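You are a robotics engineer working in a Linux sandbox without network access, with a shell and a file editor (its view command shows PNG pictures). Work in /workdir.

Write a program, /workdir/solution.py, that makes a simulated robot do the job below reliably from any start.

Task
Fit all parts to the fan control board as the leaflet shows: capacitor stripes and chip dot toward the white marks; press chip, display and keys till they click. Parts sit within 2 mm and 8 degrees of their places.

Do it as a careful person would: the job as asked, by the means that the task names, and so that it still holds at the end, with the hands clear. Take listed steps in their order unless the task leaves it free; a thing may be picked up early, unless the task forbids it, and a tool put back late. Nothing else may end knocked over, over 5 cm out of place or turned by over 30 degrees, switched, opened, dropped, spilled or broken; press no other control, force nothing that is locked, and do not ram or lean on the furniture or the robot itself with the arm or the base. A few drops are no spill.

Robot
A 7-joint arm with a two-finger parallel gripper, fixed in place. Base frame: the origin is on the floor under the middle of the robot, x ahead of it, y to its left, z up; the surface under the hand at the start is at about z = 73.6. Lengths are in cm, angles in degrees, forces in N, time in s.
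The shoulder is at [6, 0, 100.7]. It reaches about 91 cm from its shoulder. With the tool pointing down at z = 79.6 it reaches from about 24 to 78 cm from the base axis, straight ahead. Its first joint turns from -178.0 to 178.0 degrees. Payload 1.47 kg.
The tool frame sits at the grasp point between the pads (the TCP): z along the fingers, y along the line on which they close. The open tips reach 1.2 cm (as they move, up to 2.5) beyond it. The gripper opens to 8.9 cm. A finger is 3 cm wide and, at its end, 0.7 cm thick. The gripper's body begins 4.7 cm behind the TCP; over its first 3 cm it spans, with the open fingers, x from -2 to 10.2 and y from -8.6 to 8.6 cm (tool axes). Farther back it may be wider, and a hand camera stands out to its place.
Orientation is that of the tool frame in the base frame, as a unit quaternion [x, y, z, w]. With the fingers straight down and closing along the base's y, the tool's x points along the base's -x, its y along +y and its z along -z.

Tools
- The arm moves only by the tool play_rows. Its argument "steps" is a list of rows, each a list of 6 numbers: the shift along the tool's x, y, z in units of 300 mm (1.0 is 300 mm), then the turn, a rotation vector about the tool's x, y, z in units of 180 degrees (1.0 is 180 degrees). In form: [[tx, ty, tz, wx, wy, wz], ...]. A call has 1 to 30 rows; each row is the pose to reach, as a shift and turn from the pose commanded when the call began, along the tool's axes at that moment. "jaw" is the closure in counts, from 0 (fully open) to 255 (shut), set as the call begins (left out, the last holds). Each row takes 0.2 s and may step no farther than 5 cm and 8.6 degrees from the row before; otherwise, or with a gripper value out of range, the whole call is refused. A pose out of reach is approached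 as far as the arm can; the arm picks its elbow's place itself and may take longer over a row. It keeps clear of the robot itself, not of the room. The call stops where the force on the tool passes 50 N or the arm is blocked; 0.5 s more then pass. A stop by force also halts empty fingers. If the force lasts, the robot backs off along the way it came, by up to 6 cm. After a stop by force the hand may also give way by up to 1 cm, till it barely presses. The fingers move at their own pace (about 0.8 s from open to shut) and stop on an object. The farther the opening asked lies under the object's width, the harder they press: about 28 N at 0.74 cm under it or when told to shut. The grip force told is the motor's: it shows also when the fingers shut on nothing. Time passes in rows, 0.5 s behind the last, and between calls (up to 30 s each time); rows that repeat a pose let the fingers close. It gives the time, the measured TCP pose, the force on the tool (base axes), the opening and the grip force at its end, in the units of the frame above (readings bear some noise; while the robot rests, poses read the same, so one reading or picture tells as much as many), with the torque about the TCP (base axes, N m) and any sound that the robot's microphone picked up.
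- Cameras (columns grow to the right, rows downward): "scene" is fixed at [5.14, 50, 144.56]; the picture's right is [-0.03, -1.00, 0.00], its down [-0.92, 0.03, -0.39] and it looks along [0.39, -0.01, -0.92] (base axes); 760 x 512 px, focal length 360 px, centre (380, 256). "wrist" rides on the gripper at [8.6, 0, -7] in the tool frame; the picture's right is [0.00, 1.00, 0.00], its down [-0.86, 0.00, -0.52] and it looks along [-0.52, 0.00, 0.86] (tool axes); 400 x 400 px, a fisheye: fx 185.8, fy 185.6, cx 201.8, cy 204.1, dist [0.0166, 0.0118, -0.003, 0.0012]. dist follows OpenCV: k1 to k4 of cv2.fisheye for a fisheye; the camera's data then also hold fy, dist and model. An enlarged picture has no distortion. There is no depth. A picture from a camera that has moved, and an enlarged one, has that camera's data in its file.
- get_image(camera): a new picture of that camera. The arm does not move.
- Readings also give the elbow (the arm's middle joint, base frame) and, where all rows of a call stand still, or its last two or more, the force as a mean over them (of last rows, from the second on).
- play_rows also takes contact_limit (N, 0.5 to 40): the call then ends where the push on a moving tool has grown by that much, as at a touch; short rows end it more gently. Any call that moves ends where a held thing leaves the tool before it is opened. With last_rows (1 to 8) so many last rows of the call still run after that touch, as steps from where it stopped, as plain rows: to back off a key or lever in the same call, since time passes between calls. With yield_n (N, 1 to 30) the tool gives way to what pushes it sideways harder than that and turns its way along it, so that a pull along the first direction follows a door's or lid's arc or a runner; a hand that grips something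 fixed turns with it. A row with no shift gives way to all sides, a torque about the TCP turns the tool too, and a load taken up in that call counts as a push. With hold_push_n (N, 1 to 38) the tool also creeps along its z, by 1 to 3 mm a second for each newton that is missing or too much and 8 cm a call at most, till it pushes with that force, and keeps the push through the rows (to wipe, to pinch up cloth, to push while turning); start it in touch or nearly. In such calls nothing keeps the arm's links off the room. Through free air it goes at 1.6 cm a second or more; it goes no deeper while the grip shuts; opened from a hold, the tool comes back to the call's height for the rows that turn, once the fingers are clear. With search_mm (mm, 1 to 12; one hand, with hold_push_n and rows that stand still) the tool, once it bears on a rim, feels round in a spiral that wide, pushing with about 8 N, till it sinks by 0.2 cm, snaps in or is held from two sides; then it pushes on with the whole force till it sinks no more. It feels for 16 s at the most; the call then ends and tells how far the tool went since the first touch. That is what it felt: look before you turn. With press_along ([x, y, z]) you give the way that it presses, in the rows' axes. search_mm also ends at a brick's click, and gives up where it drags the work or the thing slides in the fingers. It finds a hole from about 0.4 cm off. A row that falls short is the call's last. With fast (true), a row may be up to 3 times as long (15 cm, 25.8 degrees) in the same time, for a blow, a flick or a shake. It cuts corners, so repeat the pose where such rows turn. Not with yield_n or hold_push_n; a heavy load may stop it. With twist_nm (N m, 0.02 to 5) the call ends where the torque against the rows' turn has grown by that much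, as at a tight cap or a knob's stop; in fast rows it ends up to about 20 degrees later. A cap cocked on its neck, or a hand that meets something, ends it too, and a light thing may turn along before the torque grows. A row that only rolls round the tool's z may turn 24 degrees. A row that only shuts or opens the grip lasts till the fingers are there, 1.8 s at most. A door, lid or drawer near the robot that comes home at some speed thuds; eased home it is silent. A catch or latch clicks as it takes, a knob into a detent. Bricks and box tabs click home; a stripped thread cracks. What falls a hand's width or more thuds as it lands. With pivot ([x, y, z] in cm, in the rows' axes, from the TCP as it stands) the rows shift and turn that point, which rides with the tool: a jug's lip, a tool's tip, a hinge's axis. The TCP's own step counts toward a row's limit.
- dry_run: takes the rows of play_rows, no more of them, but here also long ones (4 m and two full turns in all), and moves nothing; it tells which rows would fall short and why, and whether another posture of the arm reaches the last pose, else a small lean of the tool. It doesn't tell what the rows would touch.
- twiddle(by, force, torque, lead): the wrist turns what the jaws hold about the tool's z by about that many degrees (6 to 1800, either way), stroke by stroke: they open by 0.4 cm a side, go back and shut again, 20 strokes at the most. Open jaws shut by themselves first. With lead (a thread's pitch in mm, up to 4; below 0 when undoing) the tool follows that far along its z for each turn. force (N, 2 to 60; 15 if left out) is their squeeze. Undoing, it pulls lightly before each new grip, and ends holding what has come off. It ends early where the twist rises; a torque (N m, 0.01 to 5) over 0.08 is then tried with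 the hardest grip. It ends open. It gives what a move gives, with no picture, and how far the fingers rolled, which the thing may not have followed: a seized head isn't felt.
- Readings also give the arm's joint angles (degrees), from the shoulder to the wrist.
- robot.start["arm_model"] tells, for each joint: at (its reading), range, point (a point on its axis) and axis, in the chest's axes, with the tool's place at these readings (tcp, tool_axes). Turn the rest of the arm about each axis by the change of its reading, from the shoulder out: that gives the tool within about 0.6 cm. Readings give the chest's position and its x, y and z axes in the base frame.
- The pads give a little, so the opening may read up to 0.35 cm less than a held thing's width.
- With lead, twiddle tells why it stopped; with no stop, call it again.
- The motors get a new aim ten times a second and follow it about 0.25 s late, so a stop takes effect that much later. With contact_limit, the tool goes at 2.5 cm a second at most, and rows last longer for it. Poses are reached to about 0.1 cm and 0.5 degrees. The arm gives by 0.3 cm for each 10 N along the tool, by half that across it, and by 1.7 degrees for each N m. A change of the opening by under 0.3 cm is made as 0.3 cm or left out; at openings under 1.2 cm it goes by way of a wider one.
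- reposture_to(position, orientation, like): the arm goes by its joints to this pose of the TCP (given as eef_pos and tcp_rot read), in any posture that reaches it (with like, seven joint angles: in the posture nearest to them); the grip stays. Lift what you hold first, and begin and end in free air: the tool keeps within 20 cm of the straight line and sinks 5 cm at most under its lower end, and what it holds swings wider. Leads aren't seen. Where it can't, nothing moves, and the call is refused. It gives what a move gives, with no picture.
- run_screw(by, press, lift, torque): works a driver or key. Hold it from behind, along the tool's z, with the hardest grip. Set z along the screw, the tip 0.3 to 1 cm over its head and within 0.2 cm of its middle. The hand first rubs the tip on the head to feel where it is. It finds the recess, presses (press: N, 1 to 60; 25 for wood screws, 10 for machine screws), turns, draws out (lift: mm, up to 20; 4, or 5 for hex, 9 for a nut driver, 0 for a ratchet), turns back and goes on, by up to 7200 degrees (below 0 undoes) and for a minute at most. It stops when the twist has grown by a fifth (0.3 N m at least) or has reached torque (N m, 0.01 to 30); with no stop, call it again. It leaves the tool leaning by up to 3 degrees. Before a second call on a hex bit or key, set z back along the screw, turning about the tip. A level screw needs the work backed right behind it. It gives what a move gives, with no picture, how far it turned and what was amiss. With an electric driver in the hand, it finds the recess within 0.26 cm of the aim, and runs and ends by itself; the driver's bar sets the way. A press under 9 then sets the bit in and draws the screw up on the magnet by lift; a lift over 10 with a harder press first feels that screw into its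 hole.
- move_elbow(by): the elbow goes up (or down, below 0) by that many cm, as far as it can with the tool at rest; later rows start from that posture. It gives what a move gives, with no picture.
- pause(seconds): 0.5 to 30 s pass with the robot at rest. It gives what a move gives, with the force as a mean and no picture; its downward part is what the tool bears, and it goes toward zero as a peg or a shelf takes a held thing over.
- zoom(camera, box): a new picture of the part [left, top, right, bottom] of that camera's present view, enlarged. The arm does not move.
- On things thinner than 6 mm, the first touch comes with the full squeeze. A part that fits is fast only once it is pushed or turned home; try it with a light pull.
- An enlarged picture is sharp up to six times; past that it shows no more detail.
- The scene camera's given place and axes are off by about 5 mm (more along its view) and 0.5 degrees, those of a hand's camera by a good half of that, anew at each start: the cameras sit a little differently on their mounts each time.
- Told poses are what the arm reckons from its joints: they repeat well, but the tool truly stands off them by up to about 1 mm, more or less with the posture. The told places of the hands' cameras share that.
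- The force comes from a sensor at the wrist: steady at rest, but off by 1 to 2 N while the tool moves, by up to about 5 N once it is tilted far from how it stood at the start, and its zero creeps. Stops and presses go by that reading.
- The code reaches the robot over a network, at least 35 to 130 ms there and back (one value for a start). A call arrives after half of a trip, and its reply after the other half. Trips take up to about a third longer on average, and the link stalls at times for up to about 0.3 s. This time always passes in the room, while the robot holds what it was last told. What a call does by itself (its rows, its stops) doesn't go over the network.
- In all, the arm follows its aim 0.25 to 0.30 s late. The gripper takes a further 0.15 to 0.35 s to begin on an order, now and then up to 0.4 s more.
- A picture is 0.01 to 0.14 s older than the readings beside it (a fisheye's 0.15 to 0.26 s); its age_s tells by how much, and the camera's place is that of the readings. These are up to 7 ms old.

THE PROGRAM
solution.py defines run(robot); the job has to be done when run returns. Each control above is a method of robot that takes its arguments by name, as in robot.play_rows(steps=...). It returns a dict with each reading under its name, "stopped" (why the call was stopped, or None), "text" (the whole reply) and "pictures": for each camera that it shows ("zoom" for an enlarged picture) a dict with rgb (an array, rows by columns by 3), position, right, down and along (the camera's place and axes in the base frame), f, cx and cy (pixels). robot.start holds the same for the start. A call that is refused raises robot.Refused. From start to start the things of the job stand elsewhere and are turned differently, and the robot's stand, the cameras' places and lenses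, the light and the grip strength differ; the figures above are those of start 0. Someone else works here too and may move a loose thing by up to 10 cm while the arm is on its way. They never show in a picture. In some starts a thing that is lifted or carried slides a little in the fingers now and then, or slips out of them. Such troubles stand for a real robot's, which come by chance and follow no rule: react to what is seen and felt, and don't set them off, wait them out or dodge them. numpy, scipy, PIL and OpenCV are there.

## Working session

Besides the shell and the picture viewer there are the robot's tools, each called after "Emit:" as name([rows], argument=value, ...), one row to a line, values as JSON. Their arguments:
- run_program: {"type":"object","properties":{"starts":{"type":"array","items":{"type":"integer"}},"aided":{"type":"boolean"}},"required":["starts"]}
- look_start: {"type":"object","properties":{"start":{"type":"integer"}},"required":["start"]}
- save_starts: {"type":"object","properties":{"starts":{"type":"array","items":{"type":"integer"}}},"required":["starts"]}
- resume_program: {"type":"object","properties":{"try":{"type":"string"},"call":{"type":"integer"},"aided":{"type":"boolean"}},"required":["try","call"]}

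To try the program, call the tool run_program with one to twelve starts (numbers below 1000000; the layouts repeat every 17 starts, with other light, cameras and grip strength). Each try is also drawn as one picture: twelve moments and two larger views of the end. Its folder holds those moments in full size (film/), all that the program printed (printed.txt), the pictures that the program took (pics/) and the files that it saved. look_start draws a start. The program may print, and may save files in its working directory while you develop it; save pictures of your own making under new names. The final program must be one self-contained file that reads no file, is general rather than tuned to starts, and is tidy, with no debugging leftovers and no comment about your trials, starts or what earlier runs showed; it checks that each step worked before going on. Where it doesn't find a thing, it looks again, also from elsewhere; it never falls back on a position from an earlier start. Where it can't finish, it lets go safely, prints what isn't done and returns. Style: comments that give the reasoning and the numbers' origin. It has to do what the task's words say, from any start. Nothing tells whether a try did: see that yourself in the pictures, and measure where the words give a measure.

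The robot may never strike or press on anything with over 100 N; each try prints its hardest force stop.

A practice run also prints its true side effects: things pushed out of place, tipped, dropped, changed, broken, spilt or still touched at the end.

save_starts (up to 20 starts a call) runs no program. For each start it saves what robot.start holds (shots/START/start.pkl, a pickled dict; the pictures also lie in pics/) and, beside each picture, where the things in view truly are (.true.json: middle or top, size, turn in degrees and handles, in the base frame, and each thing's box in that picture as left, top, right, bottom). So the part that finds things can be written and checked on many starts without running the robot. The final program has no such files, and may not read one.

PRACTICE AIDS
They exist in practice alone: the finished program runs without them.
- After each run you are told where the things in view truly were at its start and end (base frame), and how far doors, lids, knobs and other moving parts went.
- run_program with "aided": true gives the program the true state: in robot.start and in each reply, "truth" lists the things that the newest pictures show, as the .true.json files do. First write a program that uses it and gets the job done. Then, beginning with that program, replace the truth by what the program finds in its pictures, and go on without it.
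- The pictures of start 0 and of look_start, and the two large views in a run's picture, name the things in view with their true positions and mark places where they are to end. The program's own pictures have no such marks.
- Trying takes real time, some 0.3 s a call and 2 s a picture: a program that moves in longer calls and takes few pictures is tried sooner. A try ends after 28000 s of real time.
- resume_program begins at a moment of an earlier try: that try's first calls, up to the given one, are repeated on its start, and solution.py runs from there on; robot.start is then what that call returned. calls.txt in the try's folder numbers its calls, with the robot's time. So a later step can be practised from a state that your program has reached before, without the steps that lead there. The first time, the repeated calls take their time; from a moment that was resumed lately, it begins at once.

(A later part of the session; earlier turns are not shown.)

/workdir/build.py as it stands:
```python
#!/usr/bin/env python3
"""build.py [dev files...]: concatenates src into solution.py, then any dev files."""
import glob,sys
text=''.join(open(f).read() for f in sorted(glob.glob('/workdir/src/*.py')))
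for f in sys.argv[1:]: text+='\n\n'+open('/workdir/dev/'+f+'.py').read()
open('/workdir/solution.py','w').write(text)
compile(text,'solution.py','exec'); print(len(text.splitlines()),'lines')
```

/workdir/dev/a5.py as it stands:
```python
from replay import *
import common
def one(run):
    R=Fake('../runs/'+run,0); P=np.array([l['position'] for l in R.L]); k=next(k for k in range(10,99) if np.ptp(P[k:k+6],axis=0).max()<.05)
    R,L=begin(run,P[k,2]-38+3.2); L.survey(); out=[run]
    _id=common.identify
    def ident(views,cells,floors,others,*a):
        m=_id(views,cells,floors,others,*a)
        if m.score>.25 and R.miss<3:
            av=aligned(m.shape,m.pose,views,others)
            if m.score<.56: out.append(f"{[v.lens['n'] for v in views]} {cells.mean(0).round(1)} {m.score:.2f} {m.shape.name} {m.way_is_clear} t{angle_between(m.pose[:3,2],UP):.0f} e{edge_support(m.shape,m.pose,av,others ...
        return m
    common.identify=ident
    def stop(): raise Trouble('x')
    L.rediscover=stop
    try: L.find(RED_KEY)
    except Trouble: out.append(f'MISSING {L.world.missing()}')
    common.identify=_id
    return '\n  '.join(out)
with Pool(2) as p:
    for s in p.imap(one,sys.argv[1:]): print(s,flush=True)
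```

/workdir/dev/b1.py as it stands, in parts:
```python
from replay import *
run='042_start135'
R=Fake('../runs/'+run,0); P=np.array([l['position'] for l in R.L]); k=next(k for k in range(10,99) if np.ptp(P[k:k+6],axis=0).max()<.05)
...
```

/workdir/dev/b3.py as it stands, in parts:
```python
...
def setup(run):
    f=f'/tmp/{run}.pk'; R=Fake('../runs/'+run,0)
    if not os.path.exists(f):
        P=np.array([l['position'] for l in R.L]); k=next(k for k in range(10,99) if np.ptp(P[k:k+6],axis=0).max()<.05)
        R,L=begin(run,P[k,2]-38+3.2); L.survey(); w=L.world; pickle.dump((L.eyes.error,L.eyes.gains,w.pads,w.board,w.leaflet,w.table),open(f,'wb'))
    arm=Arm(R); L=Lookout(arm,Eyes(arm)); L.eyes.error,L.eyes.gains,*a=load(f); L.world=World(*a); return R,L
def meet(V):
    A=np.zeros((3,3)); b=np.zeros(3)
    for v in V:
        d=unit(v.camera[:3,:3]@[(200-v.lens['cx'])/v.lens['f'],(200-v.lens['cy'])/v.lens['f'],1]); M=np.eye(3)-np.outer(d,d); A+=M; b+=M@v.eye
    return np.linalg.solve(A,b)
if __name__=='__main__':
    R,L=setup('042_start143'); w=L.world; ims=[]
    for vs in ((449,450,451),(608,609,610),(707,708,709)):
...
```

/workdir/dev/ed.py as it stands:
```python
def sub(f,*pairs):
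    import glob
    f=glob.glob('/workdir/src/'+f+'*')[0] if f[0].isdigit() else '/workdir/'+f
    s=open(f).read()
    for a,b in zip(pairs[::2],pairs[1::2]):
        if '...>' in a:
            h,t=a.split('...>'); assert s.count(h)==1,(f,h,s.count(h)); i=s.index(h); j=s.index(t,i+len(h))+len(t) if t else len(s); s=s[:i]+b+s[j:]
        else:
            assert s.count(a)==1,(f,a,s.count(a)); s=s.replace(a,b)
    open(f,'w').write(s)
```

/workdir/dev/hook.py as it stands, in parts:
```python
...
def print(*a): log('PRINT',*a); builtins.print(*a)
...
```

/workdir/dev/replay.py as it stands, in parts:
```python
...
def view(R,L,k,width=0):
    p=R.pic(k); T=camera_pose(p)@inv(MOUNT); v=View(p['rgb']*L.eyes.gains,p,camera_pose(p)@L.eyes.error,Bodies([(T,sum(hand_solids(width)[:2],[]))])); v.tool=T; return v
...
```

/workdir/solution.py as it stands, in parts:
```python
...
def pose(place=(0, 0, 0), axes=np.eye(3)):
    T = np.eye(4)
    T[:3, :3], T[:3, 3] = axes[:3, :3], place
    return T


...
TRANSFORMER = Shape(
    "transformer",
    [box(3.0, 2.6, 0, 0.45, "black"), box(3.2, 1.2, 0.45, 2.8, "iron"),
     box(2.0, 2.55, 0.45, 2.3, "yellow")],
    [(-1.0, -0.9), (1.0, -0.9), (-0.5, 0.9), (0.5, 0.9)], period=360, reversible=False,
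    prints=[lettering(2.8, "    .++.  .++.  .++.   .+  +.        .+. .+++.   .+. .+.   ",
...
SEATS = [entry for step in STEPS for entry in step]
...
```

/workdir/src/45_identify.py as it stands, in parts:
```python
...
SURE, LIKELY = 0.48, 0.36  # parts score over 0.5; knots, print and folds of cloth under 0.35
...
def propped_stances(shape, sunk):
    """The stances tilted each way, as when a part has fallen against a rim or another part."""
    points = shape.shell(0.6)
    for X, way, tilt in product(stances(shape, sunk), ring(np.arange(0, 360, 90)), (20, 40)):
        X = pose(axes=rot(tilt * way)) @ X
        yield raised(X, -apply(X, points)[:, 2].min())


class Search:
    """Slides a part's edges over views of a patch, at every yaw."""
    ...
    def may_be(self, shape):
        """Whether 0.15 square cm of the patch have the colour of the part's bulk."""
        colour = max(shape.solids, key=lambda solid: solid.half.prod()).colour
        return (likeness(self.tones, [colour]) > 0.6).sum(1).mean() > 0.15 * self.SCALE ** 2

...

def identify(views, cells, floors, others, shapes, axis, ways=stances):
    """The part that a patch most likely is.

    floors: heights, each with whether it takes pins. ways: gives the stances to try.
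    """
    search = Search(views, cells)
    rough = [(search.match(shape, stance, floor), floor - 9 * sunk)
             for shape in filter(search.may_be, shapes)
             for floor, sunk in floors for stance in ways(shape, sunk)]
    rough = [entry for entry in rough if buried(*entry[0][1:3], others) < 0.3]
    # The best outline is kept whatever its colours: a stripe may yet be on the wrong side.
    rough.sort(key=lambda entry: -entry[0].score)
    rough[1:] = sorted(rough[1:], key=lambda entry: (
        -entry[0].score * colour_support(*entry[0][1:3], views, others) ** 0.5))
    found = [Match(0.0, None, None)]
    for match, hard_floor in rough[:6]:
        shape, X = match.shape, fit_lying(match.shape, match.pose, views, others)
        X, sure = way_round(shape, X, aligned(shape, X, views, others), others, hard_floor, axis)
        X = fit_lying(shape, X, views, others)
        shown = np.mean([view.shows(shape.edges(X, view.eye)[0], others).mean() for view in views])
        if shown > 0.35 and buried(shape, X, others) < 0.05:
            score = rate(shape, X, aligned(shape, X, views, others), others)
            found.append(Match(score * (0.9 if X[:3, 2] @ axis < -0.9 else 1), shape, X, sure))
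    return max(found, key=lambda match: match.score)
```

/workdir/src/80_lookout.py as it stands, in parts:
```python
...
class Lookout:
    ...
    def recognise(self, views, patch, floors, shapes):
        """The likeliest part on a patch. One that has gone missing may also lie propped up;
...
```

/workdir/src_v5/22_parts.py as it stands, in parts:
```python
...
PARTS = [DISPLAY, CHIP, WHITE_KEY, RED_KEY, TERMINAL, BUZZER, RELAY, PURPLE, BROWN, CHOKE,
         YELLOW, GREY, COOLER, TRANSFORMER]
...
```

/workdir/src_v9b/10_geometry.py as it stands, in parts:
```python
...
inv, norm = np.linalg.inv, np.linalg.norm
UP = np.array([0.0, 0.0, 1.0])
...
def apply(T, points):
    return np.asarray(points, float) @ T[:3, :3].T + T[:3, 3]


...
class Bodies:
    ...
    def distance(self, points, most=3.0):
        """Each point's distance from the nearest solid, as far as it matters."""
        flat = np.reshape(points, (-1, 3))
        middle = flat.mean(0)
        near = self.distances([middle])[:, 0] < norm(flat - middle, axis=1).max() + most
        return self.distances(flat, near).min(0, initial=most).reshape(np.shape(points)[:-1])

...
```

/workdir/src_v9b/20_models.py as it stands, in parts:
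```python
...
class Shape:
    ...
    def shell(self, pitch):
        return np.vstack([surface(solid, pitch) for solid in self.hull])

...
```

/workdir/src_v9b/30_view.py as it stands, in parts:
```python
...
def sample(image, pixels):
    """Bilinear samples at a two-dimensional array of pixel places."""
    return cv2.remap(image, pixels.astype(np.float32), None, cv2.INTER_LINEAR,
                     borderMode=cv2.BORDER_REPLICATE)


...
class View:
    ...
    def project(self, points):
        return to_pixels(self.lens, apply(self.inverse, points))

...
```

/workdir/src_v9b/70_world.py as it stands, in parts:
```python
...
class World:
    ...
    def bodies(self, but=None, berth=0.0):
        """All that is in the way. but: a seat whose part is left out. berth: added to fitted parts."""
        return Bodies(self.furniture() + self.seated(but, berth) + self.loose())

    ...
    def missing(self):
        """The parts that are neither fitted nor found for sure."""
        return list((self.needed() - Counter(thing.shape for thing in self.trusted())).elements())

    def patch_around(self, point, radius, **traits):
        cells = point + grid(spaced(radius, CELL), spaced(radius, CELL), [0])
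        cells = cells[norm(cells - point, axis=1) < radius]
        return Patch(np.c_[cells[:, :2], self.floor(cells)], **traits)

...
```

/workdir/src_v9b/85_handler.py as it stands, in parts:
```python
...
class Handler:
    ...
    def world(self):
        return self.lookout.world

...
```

```bash
cd /workdir/dev && nproc && for d in ../runs/042_*; do echo $d $(ls $d/pics | grep -c zoom.png); done; cat > b6.py <<'EOF'
from b3 import *
import random
def one(a):
    run,first=a
    R,L=setup(run); w=L.world; out=[]; k=first; seen=[]; random.seed(1); t0=time.time()
    while k<len(R.L)-3 and time.time()-t0<230:
        P=np.array([R.L[j]['position'] for j in (k,k+1,k+2)])
        if min(norm(P[0]-P[1]),norm(P[1]-P[2]),norm(P[0]-P[2]))<5: k+=1; continue
        V=[view(R,L,j,3.9) for j in (k,k+1,k+2)]; c=meet(V)
        if max(norm(v.project(c)-200) for v in V)>15 or any(norm(c-s)<1.5 for s in seen): k+=1; continue
        seen.append(c); pa=w.patch_around(c,1.5)
        if pa.cells[:,2].max()>w.board[2,3]-.1: k+=3; continue
        floors=[(h,h>w.table[2,3]+1) for h in np.unique(pa.cells[:,2].round(3))]
        s=Search(V,pa.cells); sh=[x for x in PARTS if s.may_be(x)]; sh=random.sample(sh,min(3,len(sh)))
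        t=time.time(); m0=identify(V,pa.cells,floors,w.bodies(),sh,UP); m=identify(V,pa.cells,floors,w.bodies(),sh,UP,propped_stances)
        out.append(f'{run} {k} {c.round(0)} {time.time()-t:.0f}s flat {m0.score:.2f} {m0.shape and m0.shape.name} | propped {m.score:.2f} {m.shape and m.shape.name}')
        k+=3
    return '\n'.join(out)
with Pool(2) as p:
    for s in p.imap(one,[('042_start143',452),('042_start135',40)]): print(s,flush=True)
EOF
python3 b6.py
```

```text
2
../runs/042_start133 311
../runs/042_start134 387
../runs/042_start135 392
../runs/042_start136 342
../runs/042_start137 704
../runs/042_start138 318
../runs/042_start139 444
../runs/042_start140 362
../runs/042_start141 492
../runs/042_start142 626
../runs/042_start143 727
../runs/042_start144 349
042_start143 490 [23. 84. 76.] 5s flat 0.27 relay | propped 0.31 white key
042_start143 660 [ -1. 103.  77.] 4s flat 0.17 white key | propped 0.45 display
042_start143 663 [32. 78. 76.] 8s flat 0.11 cooler | propped 0.16 cooler
042_start135 79 [ 65. -34.  76.] 5s flat 0.46 display | propped 0.51 display
042_start135 125 [49. 50. 76.] 5s flat 0.20 chip | propped 0.32 chip
042_start135 239 [55. 31. 78.] 7s flat 0.78 relay | propped 0.78 relay
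042_start135 370 [ 61. -37.  76.] 5s flat 0.48 display | propped 0.42 display
```

```bash
cd /workdir/dev && grep -n "def recognise" -A14 ../src/80_lookout.py && grep -c "def leans" ../src/45_identify.py; python3 - <<'EOF'
from ed import sub
sub('45',
'''def identify(views, cells''','''def leans(shape, X, others):
    """Whether a part touches something above the ground, within what the poses may be off."""
    points = apply(X, shape.shell(0.25))
    return others.distance(points[points[:, 2] > points[:, 2].min() + 0.4]).min() < 0.2


def identify(views, cells''')
sub('80',
'''        scene, lost = (views...>                return propped
''','''        others, lost = self.world.bodies(), self.world.missing()
        match = identify(views, patch.cells, floors, others, shapes, patch.axis)
        if match.score < SURE and self.lost_at is not None and len(lost) < 3:
            propped = identify(views, patch.cells, floors, others, lost, patch.axis, propped_stances)
            if propped.score > max(SURE, 1.2 * match.score) and leans(*propped[1:3], others):
                return propped
''')
sub('dev/b6.py',"{m.shape and m.shape.name}')","{m.shape and (m.shape.name,leans(m.shape,m.pose,w.bodies()))}')",
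 "[('042_start143',452),('042_start135',40)]","[('042_start143',445),('042_start135',40),('042_start137',120),('042_start142',120)]",
 ">15 or any",">40 or any")
EOF
python3 b6.py
```

```text
240:    def recognise(self, views, patch, floors, shapes):
241-        """The likeliest part on a patch. One that has gone missing may also lie propped up;
242-        as that allows many more poses, it has to fit clearly better."""
243-        scene, lost = (views, patch.cells, floors, self.world.bodies()), self.world.missing()
244-        match = identify(*scene, shapes, patch.axis)
245-        if match.score < SURE and self.lost_at is not None and len(lost) < 3:
246-            propped = identify(*scene, lost, patch.axis, propped_stances)
247-            if propped.score > max(SURE, 1.2 * match.score):
248-                return propped
249-        return match
250-
251-    def inspect(self, patch, others, shapes, least):
252-        """Looks closely at a patch, and at others near it, and notes the parts found there.
253-
254-        shapes: those to look for. least: the score that a part has to reach.
0
042_start143 490 [23. 84. 76.] 5s flat 0.27 relay | propped 0.31 ('white key', np.False_)
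042_start143 499 [46. 74. 76.] 5s flat 0.21 display | propped 0.34 ('display', np.True_)
042_start143 506 [83. 46. 78.] 5s flat 0.02 cooler | propped 0.02 ('white key', np.False_)
042_start143 634 [27. 80. 76.] 5s flat 0.13 white key | propped 0.25 ('white key', np.False_)
042_start143 657 [69. 34. 75.] 5s flat 0.12 display | propped 0.20 ('display', np.True_)
042_start143 660 [ -1. 103.  77.] 5s flat 0.19 grey capacitor | propped 0.45 ('display', np.True_)
042_start143 663 [32. 78. 76.] 5s flat 0.21 display | propped 0.35 ('display', np.False_)
042_start135 57 [ 44. -33.  77.] 5s flat 0.16 white key | propped 0.23 ('chip', np.True_)
042_start135 76 [ 49. -21.  78.] 7s flat 0.16 display | propped 0.21 ('display', np.False_)
042_start135 79 [ 65. -34.  76.] 8s flat 0.73 cooler | propped 0.52 ('cooler', np.False_)
042_start135 82 [60. 10. 76.] 4s flat 0.11 display | propped 0.17 ('display', np.False_)
042_start135 85 [36. 22. 76.] 5s flat 0.66 buzzer | propped 0.69 ('buzzer', np.False_)
042_start135 88 [39. 28. 76.] 7s flat 0.29 display | propped 0.25 ('display', np.False_)
042_start135 102 [59. 19. 76.] 7s flat 0.21 brown capacitor | propped 0.25 ('display', np.True_)
042_start135 121 [55. 37. 78.] 7s flat 0.77 relay | propped 0.77 ('relay', np.True_)
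042_start135 125 [49. 50. 76.] 7s flat 0.66 transformer | propped 0.65 ('transformer', np.False_)
042_start135 136 [49. 27. 78.] 5s flat 0.61 chip | propped 0.61 ('chip', np.True_)
042_start135 195 [55. 31. 78.] 6s flat 0.77 relay | propped 0.77 ('relay', np.True_)
042_start135 228 [38. 51. 77.] 7s flat 0.13 cooler | propped 0.15 ('cooler', np.False_)
042_start135 294 [ 28. -34.  76.] 8s flat 0.58 brown capacitor | propped 0.59 ('brown capacitor', np.False_)
042_start135 298 [ 28. -34.  81.] 8s flat 0.16 transformer | propped 0.19 ('transformer', np.False_)
042_start135 370 [ 61. -37.  76.] 7s flat 0.68 cooler | propped 0.44 ('cooler', np.False_)
042_start137 123 [11. 66. 76.] 5s flat 0.20 white key | propped 0.20 ('white key', np.False_)
042_start137 127 [26. 77. 75.] 6s flat 0.67 buzzer | propped 0.69 ('buzzer', np.False_)
042_start137 130 [ 4. 71. 75.] 8s flat 0.66 transformer | propped 0.44 ('transformer', np.False_)
042_start137 133 [-2. 63. 75.] 4s flat 0.80 yellow capacitor | propped 0.80 ('yellow capacitor', np.False_)
042_start137 174 [70. 20. 75.] 5s flat 0.65 red key | propped 0.66 ('red key', np.False_)
042_start137 180 [57.  6. 76.] 5s flat 0.82 red key | propped 0.83 ('red key', np.False_)
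042_start137 246 [25. 36. 75.] 8s flat 0.49 brown capacitor | propped 0.66 ('brown capacitor', np.False_)
042_start137 270 [53. 35. 77.] 0s flat 0.00 None | propped 0.00 None
042_start137 321 [50. 39. 75.] 3s flat 0.00 None | propped 0.00 None
042_start137 373 [15. 70. 76.] 10s flat 0.17 purple capacitor | propped 0.19 ('purple capacitor', np.False_)
042_start137 376 [75. 61. 76.] 4s flat 0.05 cooler | propped 0.06 ('display', np.True_)
042_start137 385 [11. 93. 75.] 6s flat 0.29 relay | propped 0.29 ('relay', np.True_)
042_start137 391 [-7. 89. 75.] 4s flat 0.09 display | propped 0.11 ('display', np.False_)
042_start137 394 [74. -2. 75.] 2s flat 0.00 None | propped 0.00 None
042_start137 401 [-24.  84.  75.] 4s flat 0.13 display | propped 0.15 ('white key', np.True_)
042_start137 405 [-15.  92.  76.] 4s flat 0.14 display | propped 0.18 ('display', np.False_)
042_start137 408 [-16.  99.  76.] 5s flat 0.16 white key | propped 0.18 ('display', np.True_)
042_start137 417 [-12.  83.  75.] 4s flat 0.14 display | propped 0.12 ('display', np.True_)
042_start137 421 [-5. 91. 75.] 4s flat 0.13 display | propped 0.16 ('display', np.False_)
042_start137 427 [-19.  92.  76.] 4s flat 0.14 white key | propped 0.24 ('display', np.False_)
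042_start137 430 [-31.  91.  75.] 7s flat 0.15 choke | propped 0.22 ('buzzer', np.True_)
042_start137 548 [43. 32. 75.] 6s flat 0.00 None | propped 0.10 ('cooler', np.True_)
042_start137 551 [29. 59. 75.] 4s flat 0.00 None | propped 0.47 ('display', np.True_)
042_start137 560 [64. 49. 75.] 6s flat 0.30 cooler | propped 0.18 ('cooler', np.True_)
042_start137 591 [25. 36. 80.] 6s flat 0.15 choke | propped 0.21 ('choke', np.False_)
042_start137 606 [19. 42. 75.] 8s flat 0.24 brown capacitor | propped 0.29 ('brown capacitor', np.True_)
042_start137 619 [18. 42. 79.] 6s flat 0.28 choke | propped 0.32 ('choke', np.False_)
042_start137 682 [32. 29. 75.] 7s flat 0.42 buzzer | propped 0.39 ('buzzer', np.False_)
042_start142 124 [28. 21. 75.] 7s flat 0.37 transformer | propped 0.44 ('transformer', np.False_)
042_start142 140 [31. 29. 75.] 7s flat 0.68 choke | propped 0.69 ('choke', np.False_)
042_start142 143 [45. 30. 76.] 11s flat 0.65 terminal strip | propped 0.39 ('terminal strip', np.False_)
042_start142 155 [ 80. -23.  76.] 4s flat 0.02 display | propped 0.03 ('display', np.False_)
042_start142 159 [66. 47. 75.] 4s flat 0.09 display | propped 0.19 ('white key', np.False_)
042_start142 162 [75. 23. 75.] 5s flat 0.10 display | propped 0.17 ('display', np.False_)
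042_start142 165 [28. 37. 75.] 4s flat 0.10 display | propped 0.08 ('display', np.True_)
042_start142 168 [48. 67. 75.] 4s flat 0.05 display | propped 0.13 ('display', np.False_)
042_start142 171 [51. 59. 75.] 4s flat 0.04 white key | propped 0.07 ('white key', np.False_)
042_start142 179 [54. 77. 75.] 6s flat 0.25 display | propped 0.23 ('display', np.False_)
042_start142 182 [ 30. -63.  75.] 6s flat 0.00 None | propped 0.09 ('yellow capacitor', np.True_)
042_start142 223 [ 46. -24.  76.] 7s flat 0.24 white key | propped 0.21 ('choke', np.False_)
042_start142 229 [33. -1. 75.] 6s flat 0.67 grey capacitor | propped 0.70 ('grey capacitor', np.False_)
042_start142 241 [ 61. -25.  75.] 8s flat 0.00 None | propped 0.00 None
042_start142 244 [ 65. -36.  75.] 8s flat 0.31 buzzer | propped 0.32 ('buzzer', np.False_)
042_start142 247 [ 45. -37.  75.] 8s flat 0.19 yellow capacitor | propped 0.19 ('chip', np.True_)
042_start142 253 [ 83. -21.  75.] 6s flat 0.06 yellow capacitor | propped 0.06 ('yellow capacitor', np.False_)
042_start142 256 [65. 40. 75.] 4s flat 0.07 grey capacitor | propped 0.08 ('chip', np.False_)
042_start142 274 [37. 69. 75.] 5s flat 0.05 display | propped 0.06 ('display', np.False_)
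042_start142 282 [37. 78. 75.] 6s flat 0.21 cooler | propped 0.21 ('cooler', np.True_)
042_start142 388 [ 52. -46.  75.] 9s flat 0.58 brown capacitor | propped 0.58 ('brown capacitor', np.False_)
042_start142 403 [ 40. -45.  76.] 8s flat 0.17 choke | propped 0.20 ('choke', np.False_)
042_start142 479 [29. 17. 75.] 4s flat 0.19 chip | propped 0.18 ('chip', np.False_)
042_start142 508 [52. 12. 75.] 6s flat 0.15 transformer | propped 0.00 None
042_start142 523 [70. 27. 75.] 7s flat 0.18 relay | propped 0.19 ('relay', np.False_)
042_start142 543 [ 60. -64.  76.] 4s flat 0.00 None | propped 0.20 ('yellow capacitor', np.True_)
042_start142 567 [57. 43. 75.] 6s flat 0.12 display | propped 0.15 ('display', np.True_)
042_start142 582 [ 35. -28.  76.] 6s flat 0.31 grey capacitor | propped 0.43 ('grey capacitor', np.False_)
042_start142 595 [ 64. -33.  75.] 8s flat 0.66 cooler | propped 0.39 ('display', np.False_)
042_start142 608 [32. 43. 76.] 6s flat 0.24 grey capacitor | propped 0.28 ('yellow capacitor', np.False_)
```

```bash
cd /workdir/dev && python3 - <<'EOF'
from ed import sub
sub('45',
'''Match = namedtuple(''','''PROPPED = 0.52  # where any tilt is allowed, a pad's dark rim scores up to 0.47 as a part
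Match = namedtuple(''')
sub('80','max(SURE, 1.2 * match.score)','max(PROPPED, 1.2 * match.score)')
EOF
cat > b7.py <<'EOF'
from b3 import *
R,L=setup('042_start143'); w=L.world
for sh,pl in SEATS:
    if sh is not TRANSFORMER: w.fitted[pl]=(sh,pose(pl))
L.lost_at=UP
for vs in ((449,450,451),(608,609,610),(707,708,709),(490,491,492),(660,661,662)):
    V=[view(R,L,k,3.9) for k in vs]; pa=w.patch_around(meet(V),2.0)
    floors=[(h,h>w.table[2,3]+1) for h in np.unique(pa.cells[:,2].round(3))]
    t=time.time(); m=L.recognise(V,pa,floors,[TRANSFORMER]); print(vs,round(time.time()-t,1),m.score,m.shape and m.pose[2,:3])
w.fitted={pl:(sh,pose(pl)) for sh,pl in SEATS}
print(L.recognise(V,pa,floors,[]))
for s in PARTS: print(s.name,len(list(propped_stances(s,True))),end='; ')
EOF
python3 b7.py; cd .. && python3 build.py && python3 dev/lint.py; diff solution.py solution_v9.py; cd dev && timeout 500 python3 a5.py 042_start133 042_start138
```

```text
(449, 450, 451) 9.0 0.561852837742375 [-0.729  0.661 -0.178]
(608, 609, 610) 8.9 0.5707752837590804 [-0.726  0.664 -0.178]
(707, 708, 709) 1.6 0.6426046840717752 [-1. -0.  0.]
(490, 491, 492) 0.1 0.0 None
(660, 661, 662) 0.1 0.0 None
Match(score=0.0, shape=None, pose=None, way_is_clear=False)
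display 40; chip 40; white key 24; red key 24; terminal strip 40; buzzer 32; relay 40; purple capacitor 24; brown capacitor 24; choke 24; yellow capacitor 32; grey capacitor 32; cooler 32; transformer 48; 2918 lines
unused ['_', '__init__', 'run', 'weight']
undefined set()
long []
567,568c567
<         # The shoulder follows from the rest; with the upper arm upright, its joints are ambiguous.
<         strain[np.abs(q - like)[:, 3:].max(1) > 35] = np.inf
---
>         strain[np.abs(q - like).max(1) > 35] = np.inf
828d826
< PROPPED = 0.52  # where any tilt is allowed, a pad's dark rim scores up to 0.47 as a part
896c894
<     if shape in (BUZZER, CHOKE) and 0.3 < X[2, 2] < 0.95:
---
>     if shape.round and shape.pins and 0.3 < X[2, 2] < 0.95:
921,928d918
< def propped_stances(shape, sunk):
<     """The stances tilted each way, as when a part has fallen against a rim or another part."""
<     points = shape.shell(0.6)
<     for X, way, tilt in product(stances(shape, sunk), ring(np.arange(0, 360, 90)), (20, 40)):
<         X = pose(axes=rot(tilt * way)) @ X
<         yield raised(X, -apply(X, points)[:, 2].min())
< 
< 
974,982c964,973
<     def match(self, shape, stance, floor):
<         """The best rough pose of a part in a stance."""
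<         span = 360 if abs(stance[2, 2]) < 0.99 else 1 if shape.round else 180
<         tried = []
<         for yaw in range(0, span, 9):
<             X = spin(yaw) @ stance
<             X[:3, 3] += [*(self.centre - apply(X, shape.middle))[:2], floor]
<             tried.append(self.slide(shape, X))
<         return max(tried, key=lambda match: match.score)
---
>     def matches(self, shape, floor, sunk):
>         """The best rough pose for each of the part's stances."""
>         for stance in stances(shape, sunk):
>             span = 360 if abs(stance[2, 2]) < 0.99 else 1 if shape.round else 180
>             tried = []
>             for yaw in range(0, span, 9):
>                 X = spin(yaw) @ stance
>                 X[:3, 3] += [*(self.centre - apply(X, shape.middle))[:2], floor]
>                 tried.append(self.slide(shape, X))
>             yield max(tried, key=lambda match: match.score)
1020,1030c1011,1012
< def leans(shape, X, others):
<     """Whether a part touches something above the ground, within what the poses may be off."""
<     points = apply(X, shape.shell(0.25))
<     return others.distance(points[points[:, 2] > points[:, 2].min() + 0.4]).min() < 0.2
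< 
< 
< def identify(views, cells, floors, others, shapes, axis, ways=stances):
<     """The part that a patch most likely is.
< 
<     floors: heights, each with whether it takes pins. ways: gives the stances to try.
<     """
---
> def identify(views, cells, floors, others, shapes, axis):
>     """The part that a patch most likely is. floors: heights, each with whether it takes pins."""
1032,1035c1014,1016
<     rough = [(search.match(shape, stance, floor), floor - 9 * sunk)
<              for shape in filter(search.may_be, shapes)
<              for floor, sunk in floors for stance in ways(shape, sunk)]
<     rough = [entry for entry in rough if buried(*entry[0][1:3], others) < 0.3]
---
>     rough = [(match, floor - 9 * sunk) for shape in filter(search.may_be, shapes)
>              for floor, sunk in floors for match in search.matches(shape, floor, sunk)
>              if buried(shape, match.pose, others) < 0.3]
1968,1978d1948
<     def recognise(self, views, patch, floors, shapes):
<         """The likeliest part on a patch. One that has gone missing may also lie propped up;
<         as that allows many more poses, it has to fit clearly better."""
<         others, lost = self.world.bodies(), self.world.missing()
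<         match = identify(views, patch.cells, floors, others, shapes, patch.axis)
<         if match.score < SURE and self.lost_at is not None and len(lost) < 3:
<             propped = identify(views, patch.cells, floors, others, lost, patch.axis, propped_stances)
<             if propped.score > max(PROPPED, 1.2 * match.score) and leans(*propped[1:3], others):
<                 return propped
<         return match
< 
1994c1964
<                 match = self.recognise(views, rest, floors, shapes)
---
>                 match = identify(views, rest.cells, floors, world.bodies(), shapes, rest.axis)
1998c1968
<                     match = self.recognise(views, rest, floors, shapes)
---
>                     match = identify(views, rest.cells, floors, world.bodies(), shapes, rest.axis)
042_start133
  [128, 129, 130] [34.1 46.9 75. ] 0.51 transformer True t0 e0.59 c0.76
042_start138
  [118, 119, 120] [45.8 51.1 73. ] 0.56 transformer True t0 e0.64 c0.75
  MISSING [<common.Shape object at 0x7feffe9630e0>]
```

```bash
cd /workdir && mv src src_v10 && cp -r src_v9b src && (cd dev && timeout 400 python3 a5.py 042_start138); rm -r src && cp -r src_v10 src && python3 build.py && cp solution.py solution_v10.py && grep -c PROPPED solution.py && grep -n "log.txt\|truth\|pickle\|open(" solution.py
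```

```text
042_start138
  [118, 119, 120] [45.8 51.1 73. ] 0.56 transformer True t0 e0.64 c0.75
  MISSING [<common.Shape object at 0x7f7de49f30e0>]
2918 lines
2
663:    def open(self):
```

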